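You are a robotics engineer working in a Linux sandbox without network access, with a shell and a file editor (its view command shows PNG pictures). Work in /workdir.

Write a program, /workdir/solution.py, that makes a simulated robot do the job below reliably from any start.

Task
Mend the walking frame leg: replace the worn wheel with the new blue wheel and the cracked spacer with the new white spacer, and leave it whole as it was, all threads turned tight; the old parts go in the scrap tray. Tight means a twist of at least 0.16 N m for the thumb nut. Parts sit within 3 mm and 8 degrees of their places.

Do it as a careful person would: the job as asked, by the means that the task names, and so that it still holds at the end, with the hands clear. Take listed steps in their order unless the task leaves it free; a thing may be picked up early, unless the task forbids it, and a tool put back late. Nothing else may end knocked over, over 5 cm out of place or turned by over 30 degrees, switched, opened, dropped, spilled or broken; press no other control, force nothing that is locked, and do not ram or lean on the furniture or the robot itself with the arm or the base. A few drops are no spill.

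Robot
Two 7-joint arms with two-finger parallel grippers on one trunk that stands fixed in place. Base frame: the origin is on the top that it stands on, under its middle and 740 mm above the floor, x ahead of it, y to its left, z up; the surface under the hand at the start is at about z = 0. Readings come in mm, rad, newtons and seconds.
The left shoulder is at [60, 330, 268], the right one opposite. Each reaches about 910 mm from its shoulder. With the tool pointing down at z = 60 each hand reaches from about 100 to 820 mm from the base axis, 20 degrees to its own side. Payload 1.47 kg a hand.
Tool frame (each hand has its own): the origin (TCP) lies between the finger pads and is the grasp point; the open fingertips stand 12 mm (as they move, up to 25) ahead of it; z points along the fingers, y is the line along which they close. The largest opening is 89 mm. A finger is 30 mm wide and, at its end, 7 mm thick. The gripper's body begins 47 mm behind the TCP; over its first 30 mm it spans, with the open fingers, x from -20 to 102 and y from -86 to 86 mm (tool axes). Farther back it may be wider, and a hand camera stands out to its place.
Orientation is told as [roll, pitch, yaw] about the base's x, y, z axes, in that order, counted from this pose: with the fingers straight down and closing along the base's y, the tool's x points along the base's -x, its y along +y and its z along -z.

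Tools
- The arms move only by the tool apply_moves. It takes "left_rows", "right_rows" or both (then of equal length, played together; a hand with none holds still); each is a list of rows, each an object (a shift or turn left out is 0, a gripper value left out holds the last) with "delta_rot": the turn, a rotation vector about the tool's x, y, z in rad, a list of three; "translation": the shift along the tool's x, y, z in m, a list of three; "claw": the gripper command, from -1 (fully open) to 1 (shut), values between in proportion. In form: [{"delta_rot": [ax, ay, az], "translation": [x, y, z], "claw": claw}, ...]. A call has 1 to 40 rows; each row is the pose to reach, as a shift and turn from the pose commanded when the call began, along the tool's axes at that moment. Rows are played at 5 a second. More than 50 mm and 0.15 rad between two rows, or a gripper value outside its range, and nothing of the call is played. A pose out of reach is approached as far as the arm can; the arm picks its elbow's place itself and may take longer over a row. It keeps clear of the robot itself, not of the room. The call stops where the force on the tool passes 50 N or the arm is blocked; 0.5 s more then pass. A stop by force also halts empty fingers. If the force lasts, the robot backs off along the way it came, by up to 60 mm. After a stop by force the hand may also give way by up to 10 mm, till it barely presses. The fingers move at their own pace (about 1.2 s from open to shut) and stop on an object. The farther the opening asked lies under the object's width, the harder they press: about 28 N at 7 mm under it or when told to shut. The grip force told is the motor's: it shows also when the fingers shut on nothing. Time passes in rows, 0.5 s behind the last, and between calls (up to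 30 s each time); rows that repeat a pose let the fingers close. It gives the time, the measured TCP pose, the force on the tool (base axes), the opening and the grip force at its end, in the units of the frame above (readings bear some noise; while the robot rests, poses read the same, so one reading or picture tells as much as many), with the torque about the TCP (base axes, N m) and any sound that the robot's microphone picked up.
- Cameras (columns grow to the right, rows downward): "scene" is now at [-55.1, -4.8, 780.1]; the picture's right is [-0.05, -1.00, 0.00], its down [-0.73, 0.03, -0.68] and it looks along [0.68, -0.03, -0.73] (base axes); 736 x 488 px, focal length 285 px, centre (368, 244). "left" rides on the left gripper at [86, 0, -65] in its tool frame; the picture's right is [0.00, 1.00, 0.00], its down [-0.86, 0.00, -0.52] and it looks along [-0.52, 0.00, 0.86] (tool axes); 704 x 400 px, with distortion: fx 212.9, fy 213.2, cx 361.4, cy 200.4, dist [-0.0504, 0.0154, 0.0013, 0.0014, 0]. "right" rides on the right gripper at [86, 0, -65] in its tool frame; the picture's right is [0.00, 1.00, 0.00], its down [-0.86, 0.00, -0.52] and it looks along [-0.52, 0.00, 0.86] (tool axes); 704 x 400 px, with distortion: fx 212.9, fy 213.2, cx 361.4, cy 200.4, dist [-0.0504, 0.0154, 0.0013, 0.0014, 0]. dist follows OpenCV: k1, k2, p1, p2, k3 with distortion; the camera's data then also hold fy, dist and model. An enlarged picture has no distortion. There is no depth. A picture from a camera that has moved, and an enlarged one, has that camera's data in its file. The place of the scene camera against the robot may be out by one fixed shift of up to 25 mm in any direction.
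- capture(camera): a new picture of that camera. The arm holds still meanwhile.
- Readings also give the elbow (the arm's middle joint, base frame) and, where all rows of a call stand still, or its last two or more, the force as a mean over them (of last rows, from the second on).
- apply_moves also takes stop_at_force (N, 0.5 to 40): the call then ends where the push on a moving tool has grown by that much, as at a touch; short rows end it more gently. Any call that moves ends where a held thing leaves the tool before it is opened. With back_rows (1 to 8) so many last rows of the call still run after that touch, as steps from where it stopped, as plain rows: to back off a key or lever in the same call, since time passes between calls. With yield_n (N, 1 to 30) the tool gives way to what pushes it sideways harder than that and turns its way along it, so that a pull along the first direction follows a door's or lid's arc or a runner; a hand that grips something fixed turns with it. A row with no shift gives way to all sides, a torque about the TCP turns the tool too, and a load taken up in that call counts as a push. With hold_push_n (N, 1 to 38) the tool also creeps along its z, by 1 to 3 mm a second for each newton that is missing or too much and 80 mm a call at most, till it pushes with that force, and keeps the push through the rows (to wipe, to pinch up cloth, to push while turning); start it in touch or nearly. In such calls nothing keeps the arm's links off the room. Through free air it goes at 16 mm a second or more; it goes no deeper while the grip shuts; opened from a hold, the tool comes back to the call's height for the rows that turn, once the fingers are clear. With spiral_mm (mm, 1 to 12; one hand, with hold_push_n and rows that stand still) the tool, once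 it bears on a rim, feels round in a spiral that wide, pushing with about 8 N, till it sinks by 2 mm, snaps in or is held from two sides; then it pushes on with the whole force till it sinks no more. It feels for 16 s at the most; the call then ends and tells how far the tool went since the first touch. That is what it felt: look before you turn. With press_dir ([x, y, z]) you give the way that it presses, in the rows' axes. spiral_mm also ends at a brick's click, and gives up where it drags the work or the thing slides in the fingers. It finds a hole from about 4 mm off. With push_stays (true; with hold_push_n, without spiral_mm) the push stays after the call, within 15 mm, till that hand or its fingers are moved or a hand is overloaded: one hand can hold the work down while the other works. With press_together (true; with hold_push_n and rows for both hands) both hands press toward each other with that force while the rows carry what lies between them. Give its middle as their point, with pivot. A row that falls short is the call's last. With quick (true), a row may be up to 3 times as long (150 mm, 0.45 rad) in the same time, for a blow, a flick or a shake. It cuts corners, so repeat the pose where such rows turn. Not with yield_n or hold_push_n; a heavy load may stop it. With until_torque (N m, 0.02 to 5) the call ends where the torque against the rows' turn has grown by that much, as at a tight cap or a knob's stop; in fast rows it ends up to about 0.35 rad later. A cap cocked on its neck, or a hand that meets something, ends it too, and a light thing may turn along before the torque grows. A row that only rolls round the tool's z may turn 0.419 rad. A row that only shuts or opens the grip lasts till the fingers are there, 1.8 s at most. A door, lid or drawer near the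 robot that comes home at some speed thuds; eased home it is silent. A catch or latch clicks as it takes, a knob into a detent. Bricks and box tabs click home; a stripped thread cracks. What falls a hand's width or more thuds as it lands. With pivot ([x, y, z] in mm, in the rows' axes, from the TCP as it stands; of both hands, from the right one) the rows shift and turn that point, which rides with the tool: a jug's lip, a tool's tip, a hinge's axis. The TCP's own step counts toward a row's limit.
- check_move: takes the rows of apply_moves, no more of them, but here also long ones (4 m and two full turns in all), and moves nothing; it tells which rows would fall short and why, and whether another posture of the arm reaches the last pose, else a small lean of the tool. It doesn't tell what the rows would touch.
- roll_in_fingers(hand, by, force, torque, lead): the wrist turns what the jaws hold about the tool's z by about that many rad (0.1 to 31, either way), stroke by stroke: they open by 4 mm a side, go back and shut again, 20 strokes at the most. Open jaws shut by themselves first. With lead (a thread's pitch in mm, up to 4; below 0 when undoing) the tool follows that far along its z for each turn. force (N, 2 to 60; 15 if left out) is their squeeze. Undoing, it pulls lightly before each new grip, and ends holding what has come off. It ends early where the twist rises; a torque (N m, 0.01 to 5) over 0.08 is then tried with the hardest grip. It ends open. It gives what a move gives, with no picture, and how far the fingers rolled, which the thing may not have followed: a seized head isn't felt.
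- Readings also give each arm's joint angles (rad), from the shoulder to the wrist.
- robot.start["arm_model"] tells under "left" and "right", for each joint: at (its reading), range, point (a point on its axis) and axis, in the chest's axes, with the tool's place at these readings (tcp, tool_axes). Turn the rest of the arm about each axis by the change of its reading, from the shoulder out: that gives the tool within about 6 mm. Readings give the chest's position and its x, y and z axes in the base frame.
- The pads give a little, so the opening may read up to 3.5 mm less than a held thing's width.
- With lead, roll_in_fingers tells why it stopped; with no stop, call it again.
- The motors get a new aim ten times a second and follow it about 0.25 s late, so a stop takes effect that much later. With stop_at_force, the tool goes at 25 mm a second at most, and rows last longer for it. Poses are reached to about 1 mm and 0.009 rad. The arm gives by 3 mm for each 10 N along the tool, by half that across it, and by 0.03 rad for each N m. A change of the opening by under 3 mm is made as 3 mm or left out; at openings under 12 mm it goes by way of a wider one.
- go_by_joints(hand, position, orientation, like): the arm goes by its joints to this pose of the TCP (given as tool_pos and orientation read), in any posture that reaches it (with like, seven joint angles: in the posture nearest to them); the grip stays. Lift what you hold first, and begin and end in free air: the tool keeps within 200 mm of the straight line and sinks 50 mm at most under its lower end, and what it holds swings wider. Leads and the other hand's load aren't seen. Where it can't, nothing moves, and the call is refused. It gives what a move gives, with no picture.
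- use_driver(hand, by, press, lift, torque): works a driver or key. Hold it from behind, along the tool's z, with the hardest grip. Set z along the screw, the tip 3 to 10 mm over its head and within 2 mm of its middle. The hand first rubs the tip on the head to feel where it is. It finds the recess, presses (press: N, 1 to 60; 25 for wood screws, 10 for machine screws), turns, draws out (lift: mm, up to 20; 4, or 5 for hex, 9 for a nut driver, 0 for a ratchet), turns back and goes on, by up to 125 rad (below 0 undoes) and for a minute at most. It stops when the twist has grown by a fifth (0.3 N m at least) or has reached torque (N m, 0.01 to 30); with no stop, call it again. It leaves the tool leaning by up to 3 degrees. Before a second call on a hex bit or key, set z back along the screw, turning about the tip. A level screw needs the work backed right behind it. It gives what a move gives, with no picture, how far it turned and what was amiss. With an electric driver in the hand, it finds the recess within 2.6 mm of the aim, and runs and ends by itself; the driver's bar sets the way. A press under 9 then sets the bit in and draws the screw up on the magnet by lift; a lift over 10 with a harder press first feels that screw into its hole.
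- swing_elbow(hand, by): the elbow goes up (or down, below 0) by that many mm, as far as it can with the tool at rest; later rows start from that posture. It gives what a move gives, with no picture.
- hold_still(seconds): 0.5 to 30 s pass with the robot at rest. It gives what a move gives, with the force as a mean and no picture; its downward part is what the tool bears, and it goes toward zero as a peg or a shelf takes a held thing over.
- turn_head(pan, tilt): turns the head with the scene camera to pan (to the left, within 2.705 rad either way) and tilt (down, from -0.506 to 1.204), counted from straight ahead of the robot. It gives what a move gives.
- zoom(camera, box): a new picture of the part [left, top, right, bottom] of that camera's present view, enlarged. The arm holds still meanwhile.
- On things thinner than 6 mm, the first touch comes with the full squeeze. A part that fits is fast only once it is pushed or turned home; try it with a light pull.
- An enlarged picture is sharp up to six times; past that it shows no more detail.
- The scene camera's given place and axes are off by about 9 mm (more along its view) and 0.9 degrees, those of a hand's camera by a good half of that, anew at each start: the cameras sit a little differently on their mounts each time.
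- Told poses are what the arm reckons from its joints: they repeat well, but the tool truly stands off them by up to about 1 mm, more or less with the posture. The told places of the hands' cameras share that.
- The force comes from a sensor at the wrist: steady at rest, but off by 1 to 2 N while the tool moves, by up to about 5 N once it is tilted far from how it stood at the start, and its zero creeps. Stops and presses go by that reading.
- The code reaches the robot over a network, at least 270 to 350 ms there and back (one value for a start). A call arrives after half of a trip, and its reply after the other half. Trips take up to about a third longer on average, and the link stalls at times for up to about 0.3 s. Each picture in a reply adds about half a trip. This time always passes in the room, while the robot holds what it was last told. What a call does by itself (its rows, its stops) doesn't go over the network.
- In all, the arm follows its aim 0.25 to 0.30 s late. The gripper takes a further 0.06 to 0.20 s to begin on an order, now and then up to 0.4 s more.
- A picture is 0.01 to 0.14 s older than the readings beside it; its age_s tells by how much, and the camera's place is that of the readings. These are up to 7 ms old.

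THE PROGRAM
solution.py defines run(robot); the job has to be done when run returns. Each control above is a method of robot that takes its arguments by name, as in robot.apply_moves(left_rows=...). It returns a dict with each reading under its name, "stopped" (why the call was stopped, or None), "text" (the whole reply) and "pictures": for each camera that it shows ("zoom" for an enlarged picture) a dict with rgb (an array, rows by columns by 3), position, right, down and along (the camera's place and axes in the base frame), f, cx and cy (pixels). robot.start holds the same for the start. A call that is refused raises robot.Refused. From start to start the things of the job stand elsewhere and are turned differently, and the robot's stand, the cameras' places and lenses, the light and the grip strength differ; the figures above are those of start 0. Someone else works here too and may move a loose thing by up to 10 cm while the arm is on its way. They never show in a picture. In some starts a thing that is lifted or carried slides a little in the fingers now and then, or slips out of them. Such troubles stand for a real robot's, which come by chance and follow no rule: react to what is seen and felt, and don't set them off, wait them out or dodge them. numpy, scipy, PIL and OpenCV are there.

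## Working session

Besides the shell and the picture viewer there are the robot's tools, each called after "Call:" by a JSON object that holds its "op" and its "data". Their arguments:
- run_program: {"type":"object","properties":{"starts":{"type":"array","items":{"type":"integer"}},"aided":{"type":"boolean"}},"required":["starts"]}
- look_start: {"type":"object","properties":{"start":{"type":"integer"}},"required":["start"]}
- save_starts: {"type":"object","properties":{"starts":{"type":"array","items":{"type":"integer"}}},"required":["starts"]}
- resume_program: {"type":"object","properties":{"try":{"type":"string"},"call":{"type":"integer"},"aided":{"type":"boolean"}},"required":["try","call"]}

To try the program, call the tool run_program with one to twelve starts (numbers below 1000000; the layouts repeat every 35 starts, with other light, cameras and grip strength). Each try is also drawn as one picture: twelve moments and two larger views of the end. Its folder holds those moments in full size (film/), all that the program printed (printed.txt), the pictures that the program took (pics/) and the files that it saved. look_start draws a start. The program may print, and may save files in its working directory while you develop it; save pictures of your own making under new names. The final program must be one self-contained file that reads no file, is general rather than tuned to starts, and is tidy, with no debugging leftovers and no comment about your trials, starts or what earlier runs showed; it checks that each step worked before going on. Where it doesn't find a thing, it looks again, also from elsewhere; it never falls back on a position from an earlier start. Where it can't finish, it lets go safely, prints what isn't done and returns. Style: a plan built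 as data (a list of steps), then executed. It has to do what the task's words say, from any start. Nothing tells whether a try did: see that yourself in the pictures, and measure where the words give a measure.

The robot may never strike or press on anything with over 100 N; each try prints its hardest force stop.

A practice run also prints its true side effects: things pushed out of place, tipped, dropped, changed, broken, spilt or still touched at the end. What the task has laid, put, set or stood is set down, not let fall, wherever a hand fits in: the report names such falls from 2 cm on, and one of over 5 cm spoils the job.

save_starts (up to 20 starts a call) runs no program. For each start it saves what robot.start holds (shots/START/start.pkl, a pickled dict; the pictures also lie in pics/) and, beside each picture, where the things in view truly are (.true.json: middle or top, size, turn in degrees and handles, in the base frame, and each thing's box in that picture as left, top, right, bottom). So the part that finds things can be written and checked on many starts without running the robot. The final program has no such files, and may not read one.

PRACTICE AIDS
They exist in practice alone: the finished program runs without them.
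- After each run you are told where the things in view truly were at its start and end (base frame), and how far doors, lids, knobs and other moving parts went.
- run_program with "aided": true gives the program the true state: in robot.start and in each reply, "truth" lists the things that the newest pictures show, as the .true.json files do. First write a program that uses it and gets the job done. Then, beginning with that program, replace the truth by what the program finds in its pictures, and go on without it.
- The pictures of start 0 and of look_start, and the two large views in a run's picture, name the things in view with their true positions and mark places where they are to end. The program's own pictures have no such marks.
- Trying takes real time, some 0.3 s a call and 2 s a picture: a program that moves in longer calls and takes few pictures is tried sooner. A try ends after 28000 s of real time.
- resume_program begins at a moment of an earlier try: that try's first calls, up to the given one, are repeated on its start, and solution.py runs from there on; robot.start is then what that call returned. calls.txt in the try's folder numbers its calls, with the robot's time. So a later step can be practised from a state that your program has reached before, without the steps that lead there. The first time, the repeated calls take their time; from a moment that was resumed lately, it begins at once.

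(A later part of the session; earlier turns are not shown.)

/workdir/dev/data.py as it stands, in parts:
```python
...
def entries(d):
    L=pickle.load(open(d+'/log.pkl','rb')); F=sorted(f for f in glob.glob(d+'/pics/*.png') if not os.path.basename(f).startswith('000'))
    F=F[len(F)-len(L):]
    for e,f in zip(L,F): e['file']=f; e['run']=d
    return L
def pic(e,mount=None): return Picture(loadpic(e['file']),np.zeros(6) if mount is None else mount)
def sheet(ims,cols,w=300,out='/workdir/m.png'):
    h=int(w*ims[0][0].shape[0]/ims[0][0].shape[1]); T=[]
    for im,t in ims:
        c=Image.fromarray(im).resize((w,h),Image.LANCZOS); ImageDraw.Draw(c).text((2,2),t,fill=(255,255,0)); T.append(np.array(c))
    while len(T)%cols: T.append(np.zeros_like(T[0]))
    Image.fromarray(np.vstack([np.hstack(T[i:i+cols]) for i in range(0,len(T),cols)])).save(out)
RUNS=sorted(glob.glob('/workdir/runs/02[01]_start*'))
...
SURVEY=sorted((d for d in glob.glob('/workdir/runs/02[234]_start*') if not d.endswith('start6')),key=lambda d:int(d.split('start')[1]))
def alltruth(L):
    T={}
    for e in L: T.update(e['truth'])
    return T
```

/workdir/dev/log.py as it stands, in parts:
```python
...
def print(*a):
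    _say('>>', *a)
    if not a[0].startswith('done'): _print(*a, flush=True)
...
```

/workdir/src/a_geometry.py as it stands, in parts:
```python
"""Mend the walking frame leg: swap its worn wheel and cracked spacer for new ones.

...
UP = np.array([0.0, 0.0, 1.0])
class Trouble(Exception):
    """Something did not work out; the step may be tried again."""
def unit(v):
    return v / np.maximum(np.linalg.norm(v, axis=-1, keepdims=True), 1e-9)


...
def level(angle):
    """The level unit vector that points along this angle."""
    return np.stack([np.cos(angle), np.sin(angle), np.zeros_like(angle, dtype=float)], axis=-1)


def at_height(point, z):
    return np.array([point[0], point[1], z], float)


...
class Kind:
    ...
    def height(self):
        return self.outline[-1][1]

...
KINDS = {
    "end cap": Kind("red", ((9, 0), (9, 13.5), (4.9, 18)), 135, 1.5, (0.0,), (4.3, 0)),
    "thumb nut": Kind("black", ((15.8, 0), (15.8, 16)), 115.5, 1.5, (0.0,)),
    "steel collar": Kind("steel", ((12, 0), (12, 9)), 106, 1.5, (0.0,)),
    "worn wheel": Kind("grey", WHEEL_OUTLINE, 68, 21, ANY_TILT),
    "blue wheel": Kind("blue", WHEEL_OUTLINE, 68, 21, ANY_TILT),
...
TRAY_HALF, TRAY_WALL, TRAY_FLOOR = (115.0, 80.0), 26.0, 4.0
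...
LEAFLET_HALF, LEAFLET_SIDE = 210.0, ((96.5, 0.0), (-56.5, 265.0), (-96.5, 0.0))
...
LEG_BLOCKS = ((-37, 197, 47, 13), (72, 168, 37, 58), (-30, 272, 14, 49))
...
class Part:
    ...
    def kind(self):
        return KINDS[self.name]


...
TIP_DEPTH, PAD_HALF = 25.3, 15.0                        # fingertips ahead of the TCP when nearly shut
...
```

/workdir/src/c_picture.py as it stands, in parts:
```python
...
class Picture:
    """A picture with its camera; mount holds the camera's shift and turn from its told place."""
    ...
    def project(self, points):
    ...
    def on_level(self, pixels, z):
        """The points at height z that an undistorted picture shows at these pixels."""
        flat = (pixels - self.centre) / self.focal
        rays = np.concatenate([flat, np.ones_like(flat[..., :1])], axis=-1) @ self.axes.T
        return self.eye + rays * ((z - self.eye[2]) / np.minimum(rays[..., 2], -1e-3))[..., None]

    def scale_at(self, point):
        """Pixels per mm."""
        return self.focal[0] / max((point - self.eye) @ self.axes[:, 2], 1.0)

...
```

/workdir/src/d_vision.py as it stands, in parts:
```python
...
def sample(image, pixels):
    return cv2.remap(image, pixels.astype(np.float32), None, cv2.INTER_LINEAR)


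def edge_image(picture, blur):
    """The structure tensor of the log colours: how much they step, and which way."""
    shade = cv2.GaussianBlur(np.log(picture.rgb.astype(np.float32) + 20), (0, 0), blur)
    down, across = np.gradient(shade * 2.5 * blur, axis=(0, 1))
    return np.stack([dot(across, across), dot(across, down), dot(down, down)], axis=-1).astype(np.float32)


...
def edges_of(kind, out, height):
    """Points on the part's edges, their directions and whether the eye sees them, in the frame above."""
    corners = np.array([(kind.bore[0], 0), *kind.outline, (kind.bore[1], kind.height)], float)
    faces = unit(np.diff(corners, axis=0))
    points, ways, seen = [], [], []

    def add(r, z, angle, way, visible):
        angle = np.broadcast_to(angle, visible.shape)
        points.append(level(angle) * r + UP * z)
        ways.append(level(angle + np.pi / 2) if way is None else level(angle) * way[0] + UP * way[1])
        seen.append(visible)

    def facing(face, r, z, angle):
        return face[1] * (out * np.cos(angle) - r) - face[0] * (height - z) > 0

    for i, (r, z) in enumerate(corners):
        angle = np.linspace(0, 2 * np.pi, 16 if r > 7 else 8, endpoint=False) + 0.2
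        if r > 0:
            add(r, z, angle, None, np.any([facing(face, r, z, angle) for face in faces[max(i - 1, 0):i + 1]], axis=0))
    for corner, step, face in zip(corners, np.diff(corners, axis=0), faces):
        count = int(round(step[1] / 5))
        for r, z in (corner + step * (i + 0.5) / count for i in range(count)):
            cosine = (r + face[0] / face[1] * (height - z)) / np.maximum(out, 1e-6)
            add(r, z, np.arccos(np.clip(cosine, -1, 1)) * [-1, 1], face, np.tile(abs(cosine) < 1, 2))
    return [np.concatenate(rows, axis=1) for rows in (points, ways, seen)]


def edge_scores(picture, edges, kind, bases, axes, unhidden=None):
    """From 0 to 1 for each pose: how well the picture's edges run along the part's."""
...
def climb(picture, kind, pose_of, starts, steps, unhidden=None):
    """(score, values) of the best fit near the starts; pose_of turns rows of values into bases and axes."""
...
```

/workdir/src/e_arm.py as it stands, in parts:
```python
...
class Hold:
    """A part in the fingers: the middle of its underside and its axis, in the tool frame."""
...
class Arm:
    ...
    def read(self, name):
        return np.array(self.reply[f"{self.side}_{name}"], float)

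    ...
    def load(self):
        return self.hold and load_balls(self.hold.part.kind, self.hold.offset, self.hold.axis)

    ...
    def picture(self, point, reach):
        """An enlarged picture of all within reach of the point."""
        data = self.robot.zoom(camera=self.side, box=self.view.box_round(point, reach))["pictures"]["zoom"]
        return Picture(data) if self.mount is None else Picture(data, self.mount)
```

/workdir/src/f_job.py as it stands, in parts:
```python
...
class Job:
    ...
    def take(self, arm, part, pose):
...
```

View /workdir/m.png

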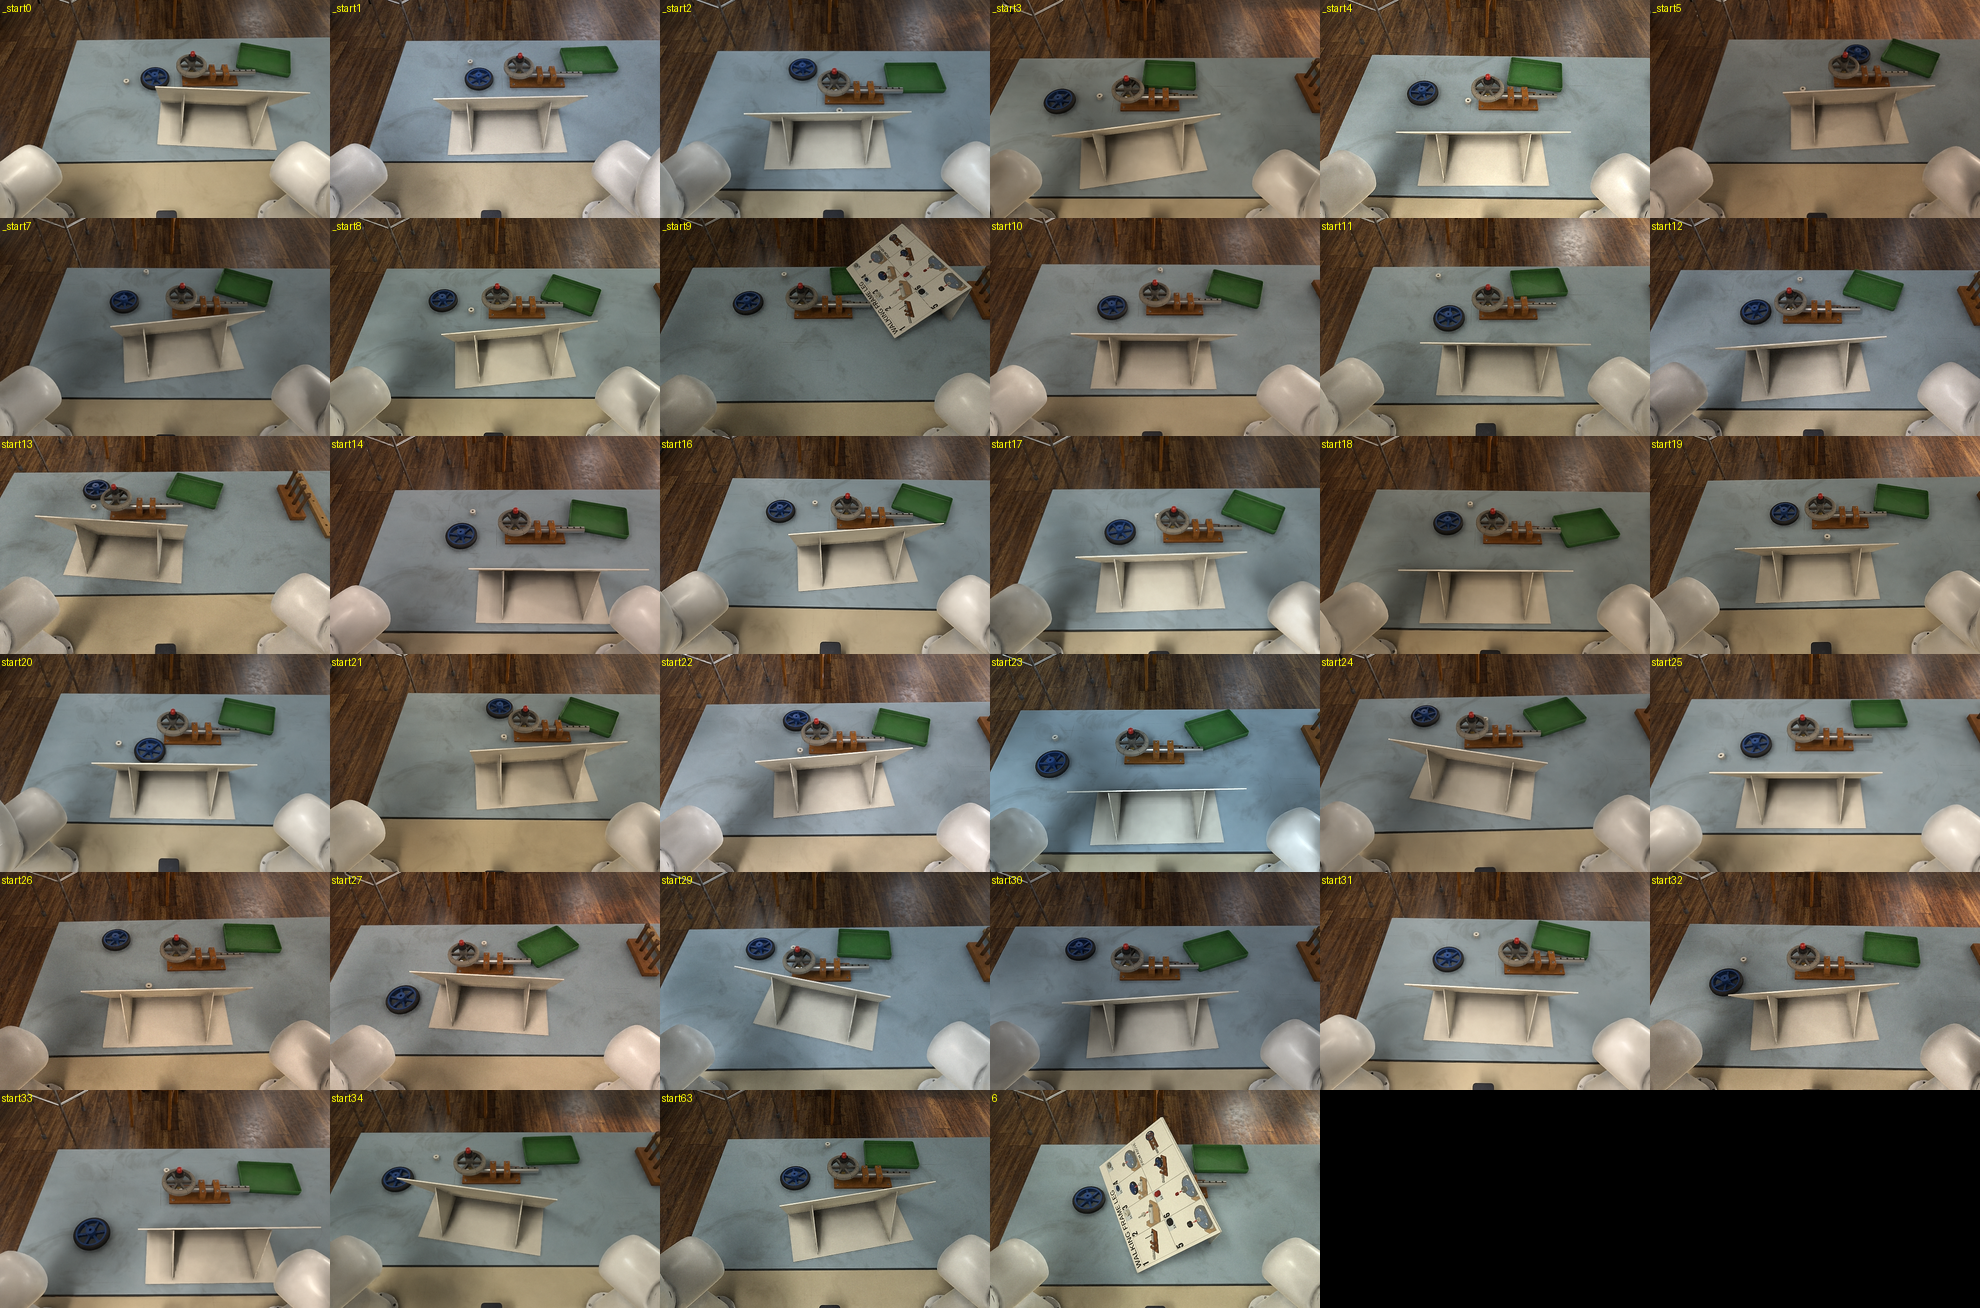

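```bash
cd /workdir && cat > src/d2_scene.py <<'E'


# ---------------------------------------------------------------- reading the bench from the scene camera

WORK_AREA = np.array([[x, y, 0] for x in range(450, 800, 20) for y in range(-450, 450, 20)], float)


def tones(rgb):
    """Warmth, greenness and brightness of colours, as logs of ratios."""
    red, green, blue = np.moveaxis(np.log(rgb + 8.0), -1, 0)
    return np.stack([red - blue, green - (red + blue) / 2, (red + green + blue) / 3], axis=-1)


def blobs(mask, least):
    """Masks of the connected patches with at least so many pixels, the largest first."""
    _, labels, stats, _ = cv2.connectedComponentsWithStats(mask.astype(np.uint8))
    sizes = stats[:, cv2.CC_STAT_AREA]
    return [labels == i for i in np.argsort(-sizes) if i > 0 and sizes[i] >= least]


def pixels_of(mask):
    return np.argwhere(mask)[:, ::-1].astype(float)


def filled(picture, outlines):
    """The mask of what lies within the convex hulls of these sets of pixels."""
    mask = np.zeros(picture.rgb.shape[:2], np.uint8)
    for pixels in outlines:
        cv2.fillConvexPoly(mask, cv2.convexHull(np.int32(pixels * 16)), 1, shift=4)
    return mask > 0


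def box_corners(along, across, height):
    return np.array(list(itertools.product(along, across, (0, height))), float)


class Survey:
    """A picture of the whole bench, sorted by colour."""

    def __init__(self, picture):
        self.picture = picture
        tone = tones(cv2.GaussianBlur(picture.rgb, (0, 0), 0.8)).astype(np.float32)
        self.bench_tone = np.median(sample(tone, picture.project(WORK_AREA)[None])[0], axis=0)
        warm, green, bright = np.moveaxis(tone - self.bench_tone, -1, 0)
        self.bare = (abs(warm) < 0.17) & (abs(green) < 0.07) & (abs(bright + 0.1) < 0.7)
        self.bench = filled(picture, [pixels_of(blobs(self.bare, 1)[0])])
        self.red = self.bench & (warm > 0.7) & (green < -0.25)
        self.wood = self.bench & (warm > 0.9) & (green > -0.25)
        self.green = self.bench & (green > 0.25)
        self.cream = self.bench & (warm > 0.17) & (warm < 0.8) & (abs(green) < 0.12) & (bright > -0.7)

    def fit(self, colour, bodies, starts, steps):
        """(x, y, angle) at which the convex bodies cover most of the colour and least bare bench."""
        worth = colour * 1.0 - self.bare

        def cover(place):
            axes = Rotation.from_euler("z", place[2]).as_matrix()
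            return filled(self.picture, [self.picture.project(body @ axes.T + at_height(place, 0)) for body in bodies])

        def gain(place):
            return worth[cover(place)].sum()
        best, steps = max(np.array(starts, float), key=gain), np.diag(steps)
        for halvings in np.repeat(range(6), 5):
            best = max([best, *(best + steps / 2 ** halvings), *(best - steps / 2 ** halvings)], key=gain)
        return best, gain(best) / cover(best).sum()

    def axle(self):
        """The axle is under the red cap that has a wheel below it."""
        wheel, cap = KINDS["worn wheel"], KINDS["end cap"]
        spots = [self.picture.on_level(pixels_of(blob).mean(axis=0), cap.seat + cap.height / 2)
                 for blob in blobs(self.red, 12)]
        if spots:
            scores, _ = climb(self.picture, wheel, upright_at(wheel.seat), np.array(spots)[:, :2], [3, 3])
            if scores.max() > 0.2:
                return at_height(spots[scores.argmax()], 0)
        raise Trouble("the leg is not in sight")

    def leg_angle(self, axle):
        bodies = [box_corners((start, end), (-half, half), height) for start, end, half, height in LEG_BLOCKS]
        starts = [(*axle[:2], angle) for angle in np.arange(-3.1, 3.2, 0.1)]
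        return self.fit(self.wood, bodies, starts, [8, 8, 0.05])[0][2]

    def tray(self):
        if not (patches := blobs(self.green, 300)):
            raise Trouble("the scrap tray is not in sight")
        middle = self.picture.on_level(pixels_of(patches[0]).mean(axis=0), TRAY_WALL / 2)
        body = box_corners(*np.outer(TRAY_HALF, (-1, 1)), TRAY_WALL)
        place, _ = self.fit(self.green, [body], [(*middle[:2], a) for a in np.arange(0, 3.1, 0.2)], [16, 16, 0.1])
        return at_height(place, 0), place[2]

    def leaflet(self):
        foot, top, heel = ([(u, v, z) for v in (-LEAFLET_HALF, LEAFLET_HALF)] for u, z in LEAFLET_SIDE)
        starts = itertools.product(range(200, 600, 40), range(-400, 401, 50), (-0.3, 0, 0.3))
        place, share = self.fit(self.cream, np.array([foot + top, foot + heel]), list(starts), [20, 20, 0.15])
        self.share = share
        return at_height(place, 0), Rotation.from_euler("z", place[2]).as_matrix()

    def bare_spots(self, axle):
        """Points round the axle, and how far the bench is bare all round each."""
        step = 5
        points = axle + np.stack(np.meshgrid(range(-400, 401, step), range(-600, 601, step), 0), axis=-1)[:, :, 0]
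        bare = sample(cv2.medianBlur(self.bare.astype(np.uint8), 5), self.picture.project(points))
        room = step * cv2.distanceTransform(np.pad(bare, 1), cv2.DIST_L2, 5)[1:-1, 1:-1]
        return points[::5, ::5].reshape(-1, 3), room[::5, ::5].ravel()
E
cat >> src/d_vision.py <<'E'


def upright_at(z):
    """The pose_of of a part that stands at this height: its values are x and y."""
    return lambda values: (np.insert(values, 2, z, axis=1), np.tile(UP, (len(values), 1)))
E
mv src/d_vision.py src/d1_vision.py
cat > t.py <<'E'
exec(open('dev/data.py').read())
import time
ims=[]
for d in SURVEY:
    L=entries(d); T=alltruth(L); t0=time.time(); p=pic(L[1]); S=Survey(p); ax=at_height(T['worn wheel']['centre'],0)
    a=S.axle(); cap=ax+UP*144; ray=unit(a+UP*144-p.eye); off=cap-p.eye; off-=ray*(off@ray)
    p=Picture(p.data,np.r_[off@p.axes,0,0,0]); S=Survey(p)
    tr=S.tray(); lf=S.leaflet(); la=S.leg_angle(ax); tt=T['scrap tray']; tl=T.get('leaflet')
    w=lambda x,m=180:(x+m/2)%m-m/2
    print(d[-7:],'axle',(a-ax)[:2].round(),'leg',round(np.degrees(la)+90),'tray',(tr[0]-tt.get('top',tt.get('centre')))[:2].round(),round(w(np.degrees(tr[1])-tt['yaw'])),'leaf',tl and ((lf[0]-tl['centre'])[:2].round(),round(w(np.degrees(np.arctan2(lf[1][1,0],lf[1][0,0]))+90-tl['yaw']))),round(S.share,2),round(time.time()-t0,1))
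    im=np.zeros_like(p.rgb); im[S.bare]=(90,110,130); im[S.cream]=(220,210,170); im[S.wood]=(160,90,20); im[S.green]=(0,160,0); im[S.red]=(255,0,0)
    sp,room=S.bare_spots(ax)
    for q in p.project(sp[room>35]): cv2.circle(im,tuple(int(v) for v in q),2,(255,255,255),-1)
    ims.append((im,d[-7:]))
sheet(ims,6,330)
E
python3 t.py
```

```text
_start0 axle [26.  4.] leg -31 tray [14. -3.] 1 leaf (array([ 8., -6.]), 1) 0.95 0.5
_start1 axle [15. 13.] leg 3 tray [9. 0.] -1 leaf (array([ 9., -2.]), 0) 0.98 0.5
_start2 axle [ 29. -23.] leg 3 tray [ 7. -5.] -1 leaf (array([ 4., -0.]), 0) 0.97 0.5
_start3 axle [-9. 15.] leg 9 tray [-1. -1.] 2 leaf (array([10.,  2.]), 0) 0.97 0.5
_start4 axle [-1.  2.] leg 1 tray [ 1. -4.] -1 leaf (array([0., 2.]), -1) 0.98 0.5
_start5 axle [20. -6.] leg -24 tray [ 9. -4.] -1 leaf (array([ 4., -2.]), 0) 0.98 0.6
_start7 axle [-5. -2.] leg -13 tray [ 4. -1.] -1 leaf (array([8., 1.]), -1) 0.99 0.5
_start8 axle [-6.  5.] leg 3 tray [4. 1.] 2 leaf (array([11., -0.]), 0) 0.98 0.5
_start9 axle [-3.  3.] leg 0 tray [43. 34.] 89 leaf None 0.38 0.6
start10 axle [14. 12.] leg 4 tray [8. 1.] -1 leaf (array([ 4., -0.]), 0) 0.94 0.5
start11 axle [38. -0.] leg 9 tray [14.  0.] 0 leaf (array([ 1., -2.]), 1) 0.82 0.5
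start12 axle [22.  8.] leg 0 tray [ 7. -4.] -1 leaf (array([4., 1.]), 0) 0.93 0.5
start13 axle [44. 16.] leg -27 tray [12.  1.] 0 leaf (array([ 3., -1.]), 0) 0.94 0.5
start14 axle [ 11. -13.] leg 3 tray [  5. -13.] 0 leaf (array([-1., -2.]), -1) 0.92 0.5
start16 axle [ 40. -25.] leg -19 tray [ 3. -5.] 0 leaf (array([5., 2.]), -1) 0.96 0.5
start17 axle [18. -8.] leg 0 tray [ 8. -8.] 0 leaf (array([-0., -0.]), 0) 0.99 0.5
start18 axle [  9. -17.] leg 0 tray [-1. -1.] -1 leaf (array([4., 5.]), 0) 0.98 0.5
start19 axle [39. -9.] leg 4 tray [16. -2.] 0 leaf (array([ 3., -5.]), 1) 0.92 0.5
start20 axle [ 50. -20.] leg 2 tray [11. -7.] -1 leaf (array([1., 4.]), -1) 0.87 0.5
start21 axle [21. -8.] leg 3 tray [ 2. -8.] 0 leaf (array([-2.,  4.]), -1) 0.99 0.5
start22 axle [-0. -5.] leg -22 tray [ 9. -8.] 0 leaf (array([ 4., -1.]), 0) 0.98 0.5
start23 axle [ 1. -0.] leg 0 tray [  8. -10.] 0 leaf (array([-4., -2.]), 1) 0.97 0.5
start24 axle [33. 15.] leg 4 tray [ 18. -10.] 1 leaf (array([-3., -9.]), 1) 0.99 0.5
start25 axle [18. 11.] leg -1 tray [ 10. -11.] -1 leaf (array([-3., -5.]), 0) 0.93 0.5
start26 axle [ 9. 19.] leg 4 tray [ 14. -11.] 2 leaf (array([-2., -8.]), 2) 1.0 0.5
start27 axle [-20. -14.] leg -24 tray [ 6. -4.] 0 leaf (array([ 9., -1.]), 0) 0.96 0.6
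start29 axle [-2. 12.] leg 7 tray [10. -3.] 1 leaf (array([ 5., -5.]), 1) 0.98 0.5
start30 axle [13. 18.] leg 1 tray [ 5. -7.] 0 leaf (array([2., 2.]), 0) 0.97 0.5
start31 axle [41. -7.] leg 6 tray [10. -9.] -1 leaf (array([-6.,  4.]), -1) 0.95 0.5
start32 axle [13.  7.] leg 0 tray [-0. -8.] -1 leaf (array([-1.,  2.]), -1) 0.98 0.5
start33 axle [-18.  11.] leg 2 tray [  4. -16.] 0 leaf (array([-13.,  -4.]), 1) 0.95 0.5
start34 axle [36. 15.] leg 3 tray [12. -9.] 0 leaf (array([-4., -4.]), 0) 0.96 0.5
start63 axle [  9. -11.] leg 8 tray [ 5. -4.] 1 leaf (array([ 8., -1.]), 0) 0.98 0.5
```

View /workdir/m.png

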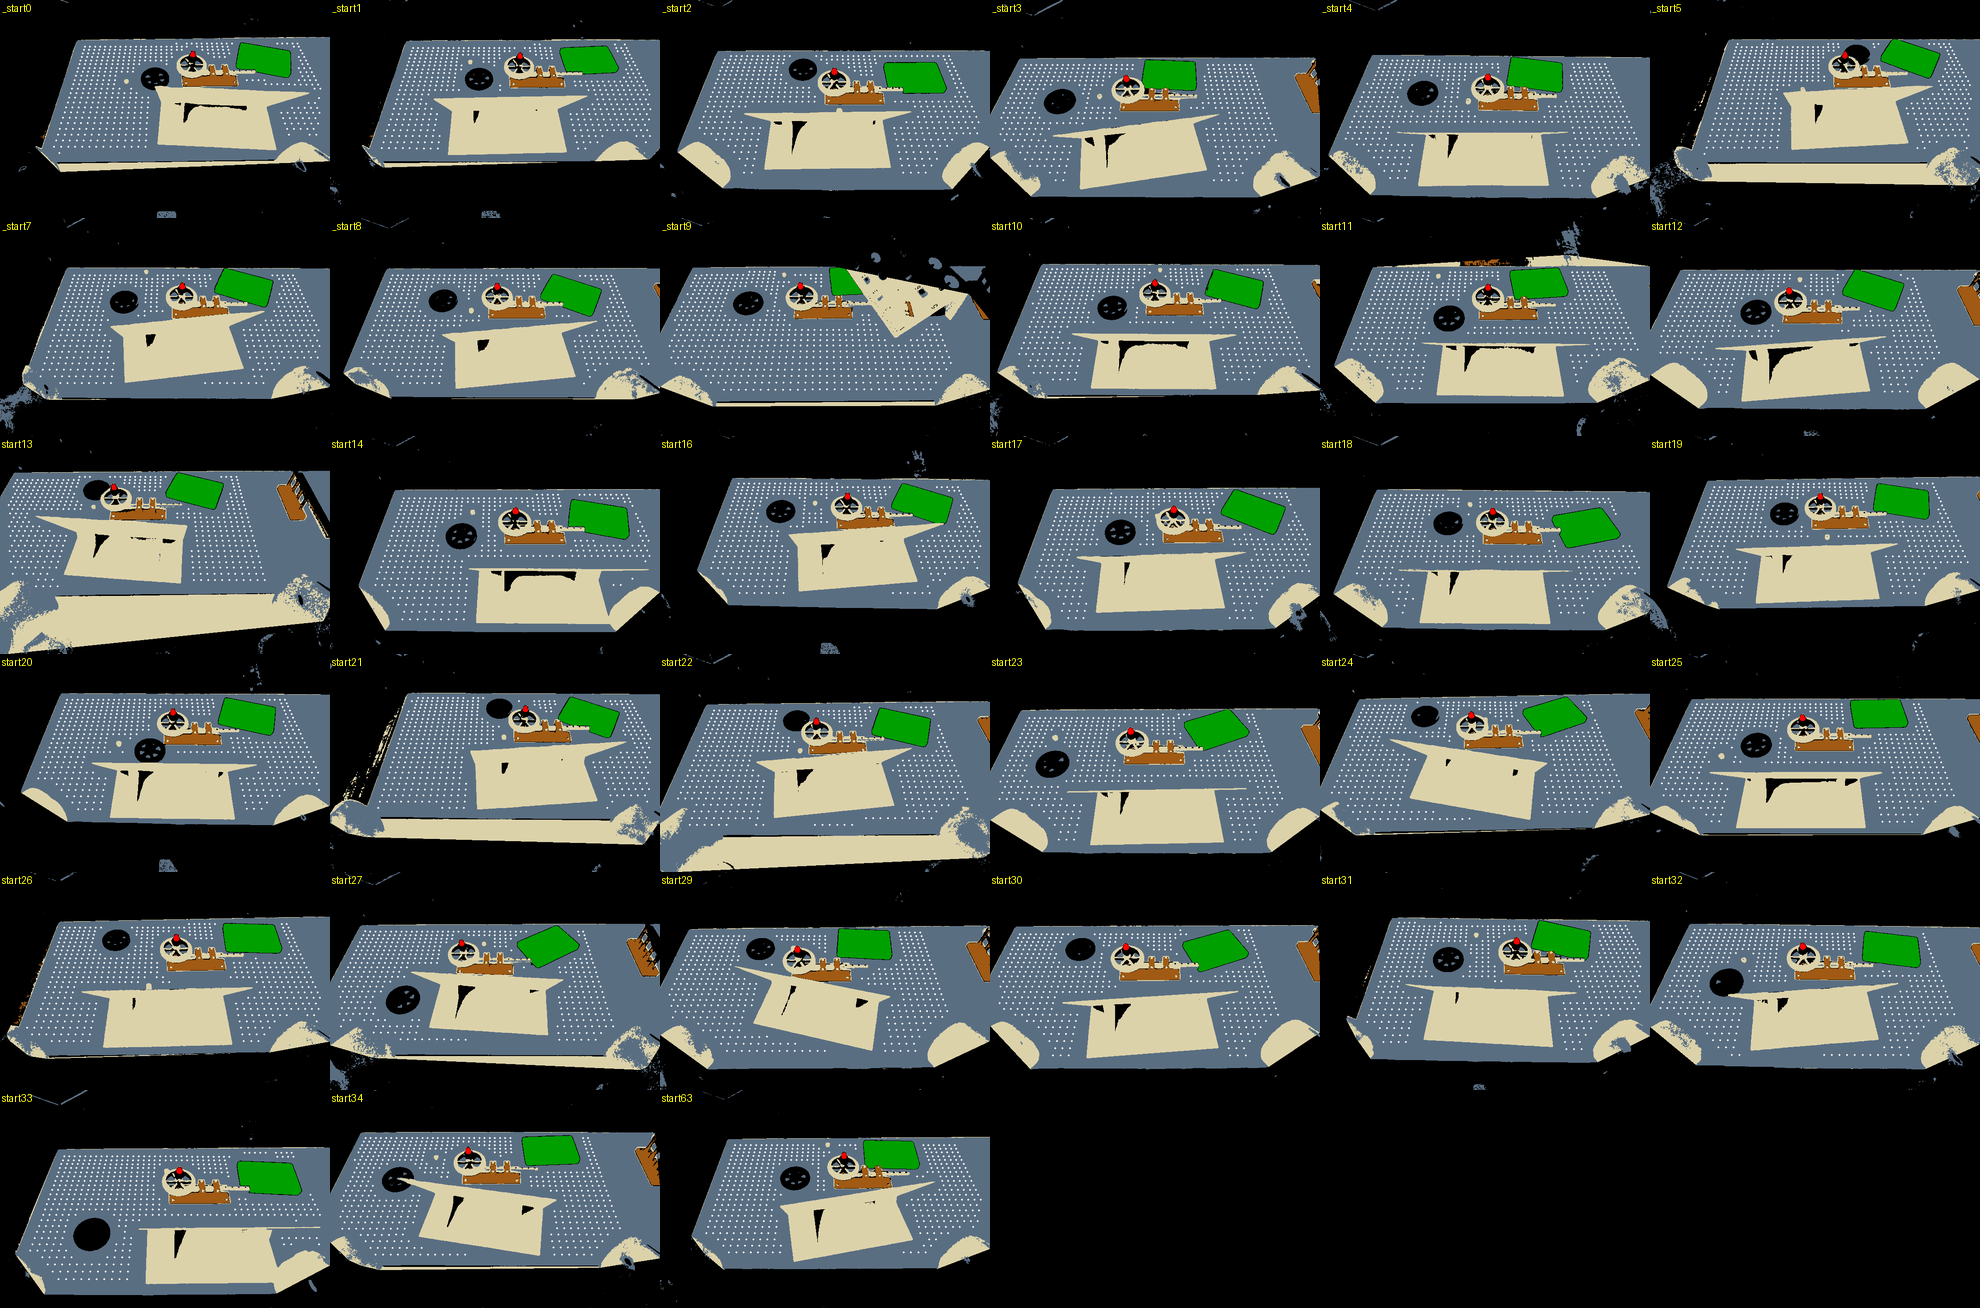

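```bash
cd /workdir && python3 - <<'E'
s=open('src/d1_vision.py').read()
s=s.replace('''            add(r, z, angle, None, np.any([facing(face, r, z, angle) for face in faces[max(i - 1, 0):i + 1]], axis=0))
''','''            beside = faces[max(i - 1, 0):i + 1]
            meet = np.any if beside[0, 0] * beside[-1, 1] >= beside[0, 1] * beside[-1, 0] else np.all
            add(r, z, angle, None, meet([facing(face, r, z, angle) for face in beside], axis=0))
''')
s+='''

def tone_of(picture, kind, base, axis):
    """The middle tone of the part's body (of a wheel, its hub)."""
    one = unit(np.cross(axis, [0.6, 0.8, 0.01]))
    ring = level(np.arange(12) * np.pi / 6) @ [one, np.cross(axis, one), axis] * 0.8 * kind.width / 2
    ends = [base + ring + axis * z for z in (max(kind.grip_from, 1), kind.height - 1)]
    inside = filled(picture, [picture.project(np.vstack(ends))])
    return np.median(tones(picture.rgb[inside]), axis=0) if inside.any() else np.full(3, np.nan)


def resting_at(kind, z, lying):
    """The pose_of of a part on a level at height z: its values are its middle's x and y, and its bearing."""
    def pose_of(values):
        axes = level(values[:, 2]) if lying else np.tile(UP, (len(values), 1))
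        middles = np.insert(values[:, :2], 2, z + (kind.radius if lying else kind.height / 2), axis=1)
        return middles - axes * kind.height / 2, axes
    return pose_of


def candidates(picture, kind, point, reach, lying=False, most=6):
    """(score, base, axis) of the best fits of a part that rests within reach of the point, at its height."""
    scale = picture.scale_at(point)
    step = max(1.7 / scale, 1.5, kind.radius / 20)
    span = np.arange(-reach, reach + 1, step)
    places = point[:2] + np.stack(np.meshgrid(span, span), axis=-1).reshape(-1, 2)
    pose_of, edges = resting_at(kind, point[2], lying), edge_image(picture, 0.5 * step * scale)
    bearings = np.arange(0, np.pi * (1 if kind.bore[1] else 2), np.pi / 8) if lying else [0]
    scores = np.array([edge_scores(picture, edges, kind, *pose_of(np.insert(places, 2, bearing, axis=1)))
                       for bearing in bearings])
    best = scores.max(axis=0).reshape(len(span), -1)
    peaks = np.flatnonzero(best == cv2.dilate(best, np.ones((5, 5))))
    peaks = peaks[np.argsort(-best.flat[peaks])[:most]]
    starts = np.column_stack([places[peaks], np.take(bearings, scores[:, peaks].argmax(axis=0))])
    scores, values = climb(picture, kind, pose_of, starts, [step / 2, step / 2, 0.2 * lying])
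    return list(zip(scores, *pose_of(values)))
'''
open('src/d1_vision.py','w').write(s)
E
cat > t.py <<'E'
exec(open('dev/data.py').read())
import time
out=[]
for d in SURVEY[::2]:
    L=entries(d); T=alltruth(L); ax=at_height(T['worn wheel']['centre'],0)
    patches=[ax+[dx,dy,0] for dx in (-240,0,240) for dy in range(-480,481,240)]
    for e in L[2:]:
        if 'calibrate' in e['why']: continue
        p=pic(e)
        if e['cam']!='scene' and p.focal[0]<230: continue
        c=p.on_level(p.size/2,0); pt=min(patches,key=lambda q:np.linalg.norm(q-c))
        for n in ('white spacer','blue wheel'):
            t=at_height(T[n]['centre'],0)
            if n=='blue wheel' and abs(t-pt).max()>130 or abs(t-pt).max()>130 and e['n']%3: continue
            t0=time.time()
            for s,b,a in candidates(p,KINDS[n],pt,135,most=4):
                out.append((d[-7:],e['n'],e['cam'],n,s,np.linalg.norm(b-t),tone_of(p,KINDS[n],b,a),abs(t-pt).max()<130 and n in e['truth'],b-ax,p.scale_at(b),time.time()-t0))
pickle.dump(out,open('dev/c1.pkl','wb'))
E
time python3 t.py; cat > t2.py <<'E'
import pickle,numpy as np,collections
np.set_printoptions(precision=2,suppress=True,linewidth=170)
out=pickle.load(open('dev/c1.pkl','rb'))
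for n in ('white spacer','blue wheel'):
  for sc in (True,False):
    G=collections.defaultdict(list)
    for o in out:
        if o[3]==n and (o[2]=='scene')==sc: G[o[0],o[1]].append(o)
    lim=55 if sc else 22
    tp=[max([o for o in g if o[5]<lim] or [None],key=lambda o:o and o[4]) for g in G.values() if g[0][7]]
    fp=[o for g in G.values() for o in g if o[5]>lim]
    S=[o[4] for o in tp if o]; print(n,'scene' if sc else 'hand','n',len(tp),'missed',sum(o is None for o in tp),'tp',np.percentile(S,[0,10,25,50,100]),'fp',np.percentile([o[4] for o in fp],[50,90,99,100]),'time',np.mean([o[10] for o in fp]).round(2))
    print('  tones',np.percentile([o[6] for o in tp if o and o[4]>.4],[0,50,100],axis=0).T.ravel())
    for o in sorted(fp,key=lambda o:-o[4])[:5]: print('   fp',o[:2],round(o[4],2),o[6],o[8].round(),round(o[9],2))
E
python3 t2.py
```

```text
white spacer scene n 21 missed 0 tp [0.25 0.31 0.41 0.57 0.62] fp [0.18 0.26 0.39 0.61] time 0.6
  tones [ 0.11  0.18  1.2  -0.5   0.03  0.05  4.09  4.84  5.14]
   fp ('start31', 21) 0.61 [0.16 0.02 4.94] [220. 152.   0.] 1.41
   fp ('start18', 20) 0.42 [ 1.54 -0.48  3.88] [146. -24.   0.] 1.46
   fp ('start24', 20) 0.41 [ 1.39 -0.49  3.98] [186.  27.   0.] 1.44
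   fp ('start63', 19) 0.39 [ 1.39 -0.48  3.87] [156. -27.   0.] 1.46
   fp ('_start4', 14) 0.39 [ 1.43 -0.48  4.16] [133.  -0.   0.] 1.28
white spacer hand n 53 missed 4 tp [0.34 0.54 0.57 0.62 0.73] fp [0.24 0.32 0.43 0.48] time 0.51
  tones [-0.03  0.13  0.32  0.02  0.04  0.05  4.48  5.02  5.22]
   fp ('_start4', 27) 0.48 [ 1.18 -0.44  3.79] [-293.   -1.    0.] 1.04
   fp ('start26', 28) 0.47 [ 1.21 -0.45  3.63] [-293.   42.    0.] 1.06
   fp ('start63', 27) 0.46 [ 1.25 -0.44  3.56] [-258.  -20.    0.] 1.06
   fp ('_start2', 27) 0.44 [ 1.13 -0.47  3.68] [-252.   20.    0.] 1.09
   fp ('start11', 27) 0.44 [ 1.19 -0.46  3.87] [-315.  -73.    0.] 0.97
blue wheel scene n 18 missed 0 tp [0.15 0.29 0.45 0.54 0.65] fp [0.16 0.38 0.41 0.41] time 0.42
  tones [-1.05 -0.87 -0.68 -0.07 -0.04 -0.02  3.91  4.1   4.26]
   fp ('start13', 21) 0.41 [-0.65 -0.06  4.23] [184. 139.   0.] 1.43
   fp ('start13', 20) 0.4 [-0.62 -0.07  4.29] [185. 139.   0.] 1.44
   fp ('start13', 20) 0.19 [0.22 0.03 3.94] [123.  40.   0.] 1.48
   fp ('start13', 21) 0.19 [-0.72 -0.06  3.43] [197. 111.   0.] 1.42
   fp ('start20', 15) 0.18 [0.11 0.02 3.45] [136. -21.   0.] 1.29
blue wheel hand n 38 missed 0 tp [0.36 0.5  0.57 0.62 0.68] fp [0.16 0.18 0.21 0.25] time 0.38
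  tones [-1.11 -0.88 -0.63 -0.07 -0.04 -0.02  3.75  4.18  4.53]
   fp ('start20', 32) 0.25 [ 1.23 -0.49  4.18] [14. 14.  0.] 1.12
   fp ('start20', 41) 0.21 [ 0.1  -0.02  3.45] [56. -3.  0.] 1.04
   fp ('start20', 54) 0.21 [0.07 0.   3.48] [35. 46.  0.] 1.03
   fp ('start26', 47) 0.21 [-0.76 -0.04  3.53] [141. 229.   0.] 1.18
   fp ('start26', 59) 0.2 [-0.73 -0.04  3.41] [147. 218.   0.] 1.1
real	3m13.285s
user	2m57.180s
sys	0m16.969s
```

```bash
cd /workdir && cat >> src/d1_vision.py <<'E'


def sized_up(picture, kind, base, axis):
    """(score, base) of a fit in which the part's distance is free too; its size in the picture tells that."""
    ray = unit(base + axis * kind.height / 2 - picture.eye)
    side = unit(np.cross(ray, UP))
    ways = np.array([side, np.cross(ray, side), ray])
    scores, values = climb(picture, kind, lambda v: (base + v @ ways, np.tile(axis, (len(v), 1))), [[0, 0, 0]], [1, 1, 5])
    return scores[0], base + values[0] @ ways


def solve_mount(sightings, part):
    """The camera's error and the part's base that best explain these (picture, base seen in it)."""
    middle = part.axis * part.kind.height / 2

    def errors(values):
        rows = [values[:6] / [4, 4, 4, 0.008, 0.008, 0.008]]
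        for picture, base in sightings:
            camera = Picture(picture.data, values[:6])
            expected = (at_height(values[6:], part.base[2]) + middle - camera.eye) @ camera.axes
            seen = (base + middle - picture.eye) @ picture.axes
            distance = np.linalg.norm(seen)
            rows += [(unit(expected) * distance - seen) / 0.3, [(np.linalg.norm(expected) / distance - 1) / 0.015]]
        return np.concatenate(rows)
    start = [0, 0, 0, 0, 0, 0, *sightings[0][1][:2]]
    fit = least_squares(errors, start, loss="soft_l1", x_scale=[1, 1, 1, 0.002, 0.002, 0.002, 1, 1])
    return fit.x[:6], at_height(fit.x[6:], part.base[2]), fit.cost


def find_held(picture, arm):
    """(score, offset, axis) of the held part in the tool frame; it can only slide and turn between the pads."""
    hold, position, axes = arm.hold, arm.position, arm.axes
    kind = hold.part.kind
    middle = hold.offset + hold.axis * kind.height / 2

    def in_tool(values):
        leans = Rotation.from_rotvec(values[:, 2:3] * [0, 1, 0]).apply(hold.axis)
        return middle + values[:, [0, 3, 1]] - leans * kind.height / 2, leans

    def pose_of(values):
        offsets, leans = in_tool(values)
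        return position + offsets @ axes.T, leans @ axes.T

    def unhidden(points):
        _, y, z = np.moveaxis((points - position) @ axes, -1, 0)
        return (abs(y) < hold.gap / 2 - 1) | (abs(y) > hold.gap / 2 + 15) & (z > TIP_DEPTH)
    tried = np.array(list(itertools.product(range(-8, 9), range(-4, 11), (-0.2, -0.1, 0, 0.1, 0.2), [0])), float)
    edges = edge_image(picture, 0.6 * picture.scale_at(position))
    starts = tried[np.argsort(-edge_scores(picture, edges, kind, *pose_of(tried), unhidden))[:4]]
    scores, values = climb(picture, kind, pose_of, starts, [0.5, 0.5, 0.05, 0.3], unhidden)
    offsets, leans = in_tool(values)
    best = scores.argmax()
    return scores[best], offsets[best] * [1, 0, 1], leans[best]
E
cat > t.py <<'E'
exec(open('dev/data.py').read())
import types
M={}
for d in RUNS:
    L=entries(d)
    for cam in('left','right'):
        E=[e for e in L if e['why'][1]=='calibrate' and e['cam']==cam]
        if len(E)<4: continue
        n=E[0]['part']; t=E[0]['truth'][n]; part=Part(n,'',at_height(t['centre'],t['foot_top_z'][0])); S=[]
        for e in E:
            p=pic(e); s,b,a=max(candidates(p,part.kind,part.base,20,most=2),key=lambda c:c[0]); S.append((p,sized_up(p,part.kind,b,a)[1]))
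        m,b,c=solve_mount(S,part); M[d,cam]=m
        print(d[-8:],cam[0],n[:5],m[:3].round(1),np.degrees(m[3:]),(b-part.base)[:2].round(1),round(c,1))
pickle.dump(M,open('dev/mounts.pkl','wb'))
R={};H={}
for d in RUNS:
    for e in entries(d):
        if (d,e['cam']) not in M: continue
        p=pic(e,M[d,e['cam']])
        if e['why'][1] in('look_at','thread_on') and e['part'] in e['truth']:
            n=e['part']; k=KINDS[n]; t=e['truth'][n]; b0=at_height(t['centre'],t['foot_top_z'][0])
            if t['tilt']>5: continue
            s,b,a=max(candidates(p,k,b0,20,most=3),key=lambda c:c[0]); s2,b2=sized_up(p,k,b,a)
            R.setdefault((n,e['why'][1]),[]).append((s,np.linalg.norm(b-b0),b2[2]-b0[2],*tone_of(p,k,b,a)))
        if e['why'][1]=='look_in_hand' and e['hold'][0] in e['truth']:
            n=e['hold'][0]; k=KINDS[n]; t=e['truth'][n]
            arm=types.SimpleNamespace(hold=Hold(Part(n,'hand'),e['hold'][1],e['hold'][2],e['gap']),position=e['position'],axes=e['axes'])
            s,o,a=find_held(p,arm); c=(np.array(t['centre'])-e['position'])@e['axes']; err=o+a*k.height/2-c
            H.setdefault(n,[]).append((s,err[0],err[2],np.degrees(np.arccos(min(1,(e['axes']@a)[2])))-t['tilt'],*tone_of(p,k,e['position']+e['axes']@o,e['axes']@a)))
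for k,r in sorted(R.items()): r=np.array(r); print(k,len(r),'sc',np.percentile(r[:,0],[0,50]),'err',np.percentile(r[:,1],[50,100]),'dz',np.percentile(r[:,2],[0,50,100]).round(1),'tone',np.percentile(r[:,3:],[0,100],axis=0).T.ravel())
for k,r in sorted(H.items()): r=np.array(r); print(k,len(r),'sc',np.percentile(r[:,0],[0,50]),'x,z,tilt',*np.percentile(r[:,1:4],[0,10,50,90,100],axis=0).T.round(1),'tone',np.percentile(r[:,4:],[0,100],axis=0).T.ravel())
E
time python3 t.py
```

```text
0_start0 l white [ 0.1 -1.8  6.3] [ 0.17 -0.04 -0.09] [-0.5  0.2] 3.8
0_start0 r end c [-0.4  0.3 -8.6] [-0.27  0.03  0.02] [-0.7  1.6] 2.3
_start13 l end c [-4.3  1.8  3.9] [-0.22 -0.59 -0.17] [0.8 0.1] 2.3
_start13 r crack [ 2.8  2.1 -8.1] [ 0.38 -0.02 -0.03] [ 0.2 -0.5] 4.4
0_start3 l end c [-1.8  1.3 -2.6] [-0.69 -0.14 -0.05] [-1.  -0.7] 2.9
1_start1 l white [3.2 2.2 5.1] [-0.08 -0.07 -0.29] [ 0.1 -0.7] 1.4
1_start1 r end c [-1.4  2.  -0.4] [-0.26  0.17  0.13] [1.1 1. ] 1.1
_start10 r end c [4.7 1.4 0.6] [ 0.03 -0.19 -0.2 ] [-0.5  1.1] 2.3
_start11 r end c [ 0.8 -3.8  4.2] [-0.56  0.14  0.05] [-1.5  0.4] 2.9
_start12 l end c [-1.2 -0.5  5.7] [-0.14  0.4   0.24] [-0.4 -0.2] 2.0
_start14 r end c [ 3.4 -4.  -5.5] [-0.33  0.02 -0.05] [ 0.1 -0. ] 3.1
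_start16 r end c [ 4.6 -0.4 -2.8] [-0.03 -0.08 -0.13] [ 0.9 -0.6] 1.2
1_start2 r end c [2.3 1.3 0.4] [0.1  0.16 0.04] [-1.7 -0.3] 1.1
1_start3 l end c [-1.7  1.4 -2.8] [-0.66 -0.2  -0.09] [-1.  -0.6] 2.7
1_start3 r white [-1.5 -0.2 -2. ] [-0.08 -0.1  -0.12] [ 0.6 -0.8] 0.4
1_start4 r end c [-0.5  1.  -1.7] [-0.18  0.03  0.03] [-0.8  0.6] 0.8
1_start5 r end c [ 3.1 -0.2  9.3] [-0.23  0.25  0.09] [-0.2 -0.5] 2.8
1_start7 r end c [-2.6 -5.2 -2.6] [ 0.05 -0.04  0.03] [-1.1 -0.3] 2.2
1_start8 l blue  [ 4. -4.  1.] [-0.39 -0.12 -0.15] [ 1.3 -0.4] 2.4
1_start8 r end c [ 1.9 -2.1  1.2] [-0.58  0.33  0.13] [0.8 0.3] 2.7
('blue wheel', 'look_at') 8 sc [0.49 0.6 ] err [1.04 1.69] dz [-1.5 -0.6 -0. ] tone [-1.04 -0.41 -0.06 -0.03  3.93  4.41]
('blue wheel', 'thread_on') 8 sc [0.54 0.58] err [1.07 1.44] dz [-1.8 -1.1 -0.6] tone [-0.74 -0.49 -0.07 -0.04  4.13  4.57]
('cracked spacer', 'look_at') 9 sc [0.61 0.66] err [1.29 2.33] dz [-0.2  0.3  1.5] tone [0.92 1.1  0.25 0.37 3.79 4.71]
('end cap', 'look_at') 23 sc [0.61 0.65] err [1.28 2.05] dz [-1.3 -0.2  1. ] tone [ 0.86  1.22 -0.47 -0.35  3.77  4.38]
('end cap', 'thread_on') 7 sc [0.57 0.59] err [1.02 1.58] dz [-1.2 -0.5  0. ] tone [ 0.89  1.19 -0.42 -0.37  3.78  4.22]
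('steel collar', 'look_at') 24 sc [0.51 0.6 ] err [1.47 3.29] dz [-7.3 -1.8  0.5] tone [0.   0.27 0.02 0.08 4.32 5.49]
('steel collar', 'thread_on') 7 sc [0.44 0.47] err [1.01 2.21] dz [-6.1 -2.8 -1.1] tone [0.05 0.2  0.02 0.04 4.46 5.03]
('thumb nut', 'look_at') 19 sc [0.59 0.62] err [1.2  2.61] dz [-1.7  0.3  2.1] tone [ 0.04  0.21 -0.01  0.06  3.33  4.32]
('thumb nut', 'thread_on') 8 sc [0.46 0.52] err [0.94 1.38] dz [-1.1  0.5  3.3] tone [0.05 0.25 0.01 0.06 3.39 4.18]
('white spacer', 'look_at') 8 sc [0.55 0.6 ] err [0.73 2.07] dz [-0.6  0.   1.2] tone [0.03 0.22 0.02 0.07 4.53 4.97]
('white spacer', 'thread_on') 8 sc [0.41 0.48] err [0.95 2.  ] dz [-5.1 -2.3 -1.2] tone [0.04 0.24 0.02 0.07 4.79 5.13]
('worn wheel', 'look_at') 9 sc [0.54 0.62] err [1.18 2.56] dz [-1.5  0.   1.3] tone [0.13 0.29 0.   0.08 4.23 4.58]
blue wheel 14 sc [0.34 0.5 ] x,z,tilt [-1.3 -0.9  0.1  1.4  1.5] [-3.1  0.2  0.7  1.3  1.6] [-0.5  0.1  0.5  1.2  8.4] tone [-0.98 -0.45 -0.07 -0.02  3.37  4.28]
cracked spacer 14 sc [0.51 0.57] x,z,tilt [-9.4 -5.5 -3.1 -1.4 -1. ] [0.2 0.9 3.4 6.2 9.9] [-1.3  0.2  2.5 13.4 15.8] tone [0.78 1.01 0.21 0.33 4.05 4.75]
end cap 37 sc [0.45 0.55] x,z,tilt [-3.1 -2.9 -1.7 -0.7  0.8] [-1.4 -0.5  1.1  1.9  2.6] [-0.6 -0.2  0.7  2.   2.4] tone [ 0.8   1.23 -0.46 -0.32  3.1   3.74]
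steel collar 27 sc [0.45 0.54] x,z,tilt [-8.1 -5.4 -4.  -1.   2. ] [-3.4  0.5  3.8  5.7  6.9] [-0.6  0.6  3.4  4.7  5.6] tone [0.   0.26 0.01 0.08 3.87 5.55]
thumb nut 34 sc [0.5  0.56] x,z,tilt [-3.5 -3.  -1.6 -0.4  0. ] [0.3 0.7 1.7 2.4 2.7] [-0.6 -0.3  1.4  2.6  3.6] tone [ 0.04  0.24 -0.01  0.07  3.07  4.33]
white spacer 14 sc [0.47 0.55] x,z,tilt [-5.6 -2.7 -2.   0.5  1.3] [-0.9 -0.1  1.   3.5  5.2] [ 0.2  0.5  1.6 12.9 13.2] tone [-0.02  0.24  0.02  0.08  4.39  4.94]
worn wheel 14 sc [0.29 0.44] x,z,tilt [-2.6 -0.9 -0.3  1.   1.3] [-1.3 -0.6 -0.   1.   1.9] [-0.6 -0.4  0.4  1.3 10. ] tone [0.14 0.31 0.   0.08 3.79 4.29]
real	1m47.413s
user	1m34.430s
sys	0m12.862s
```

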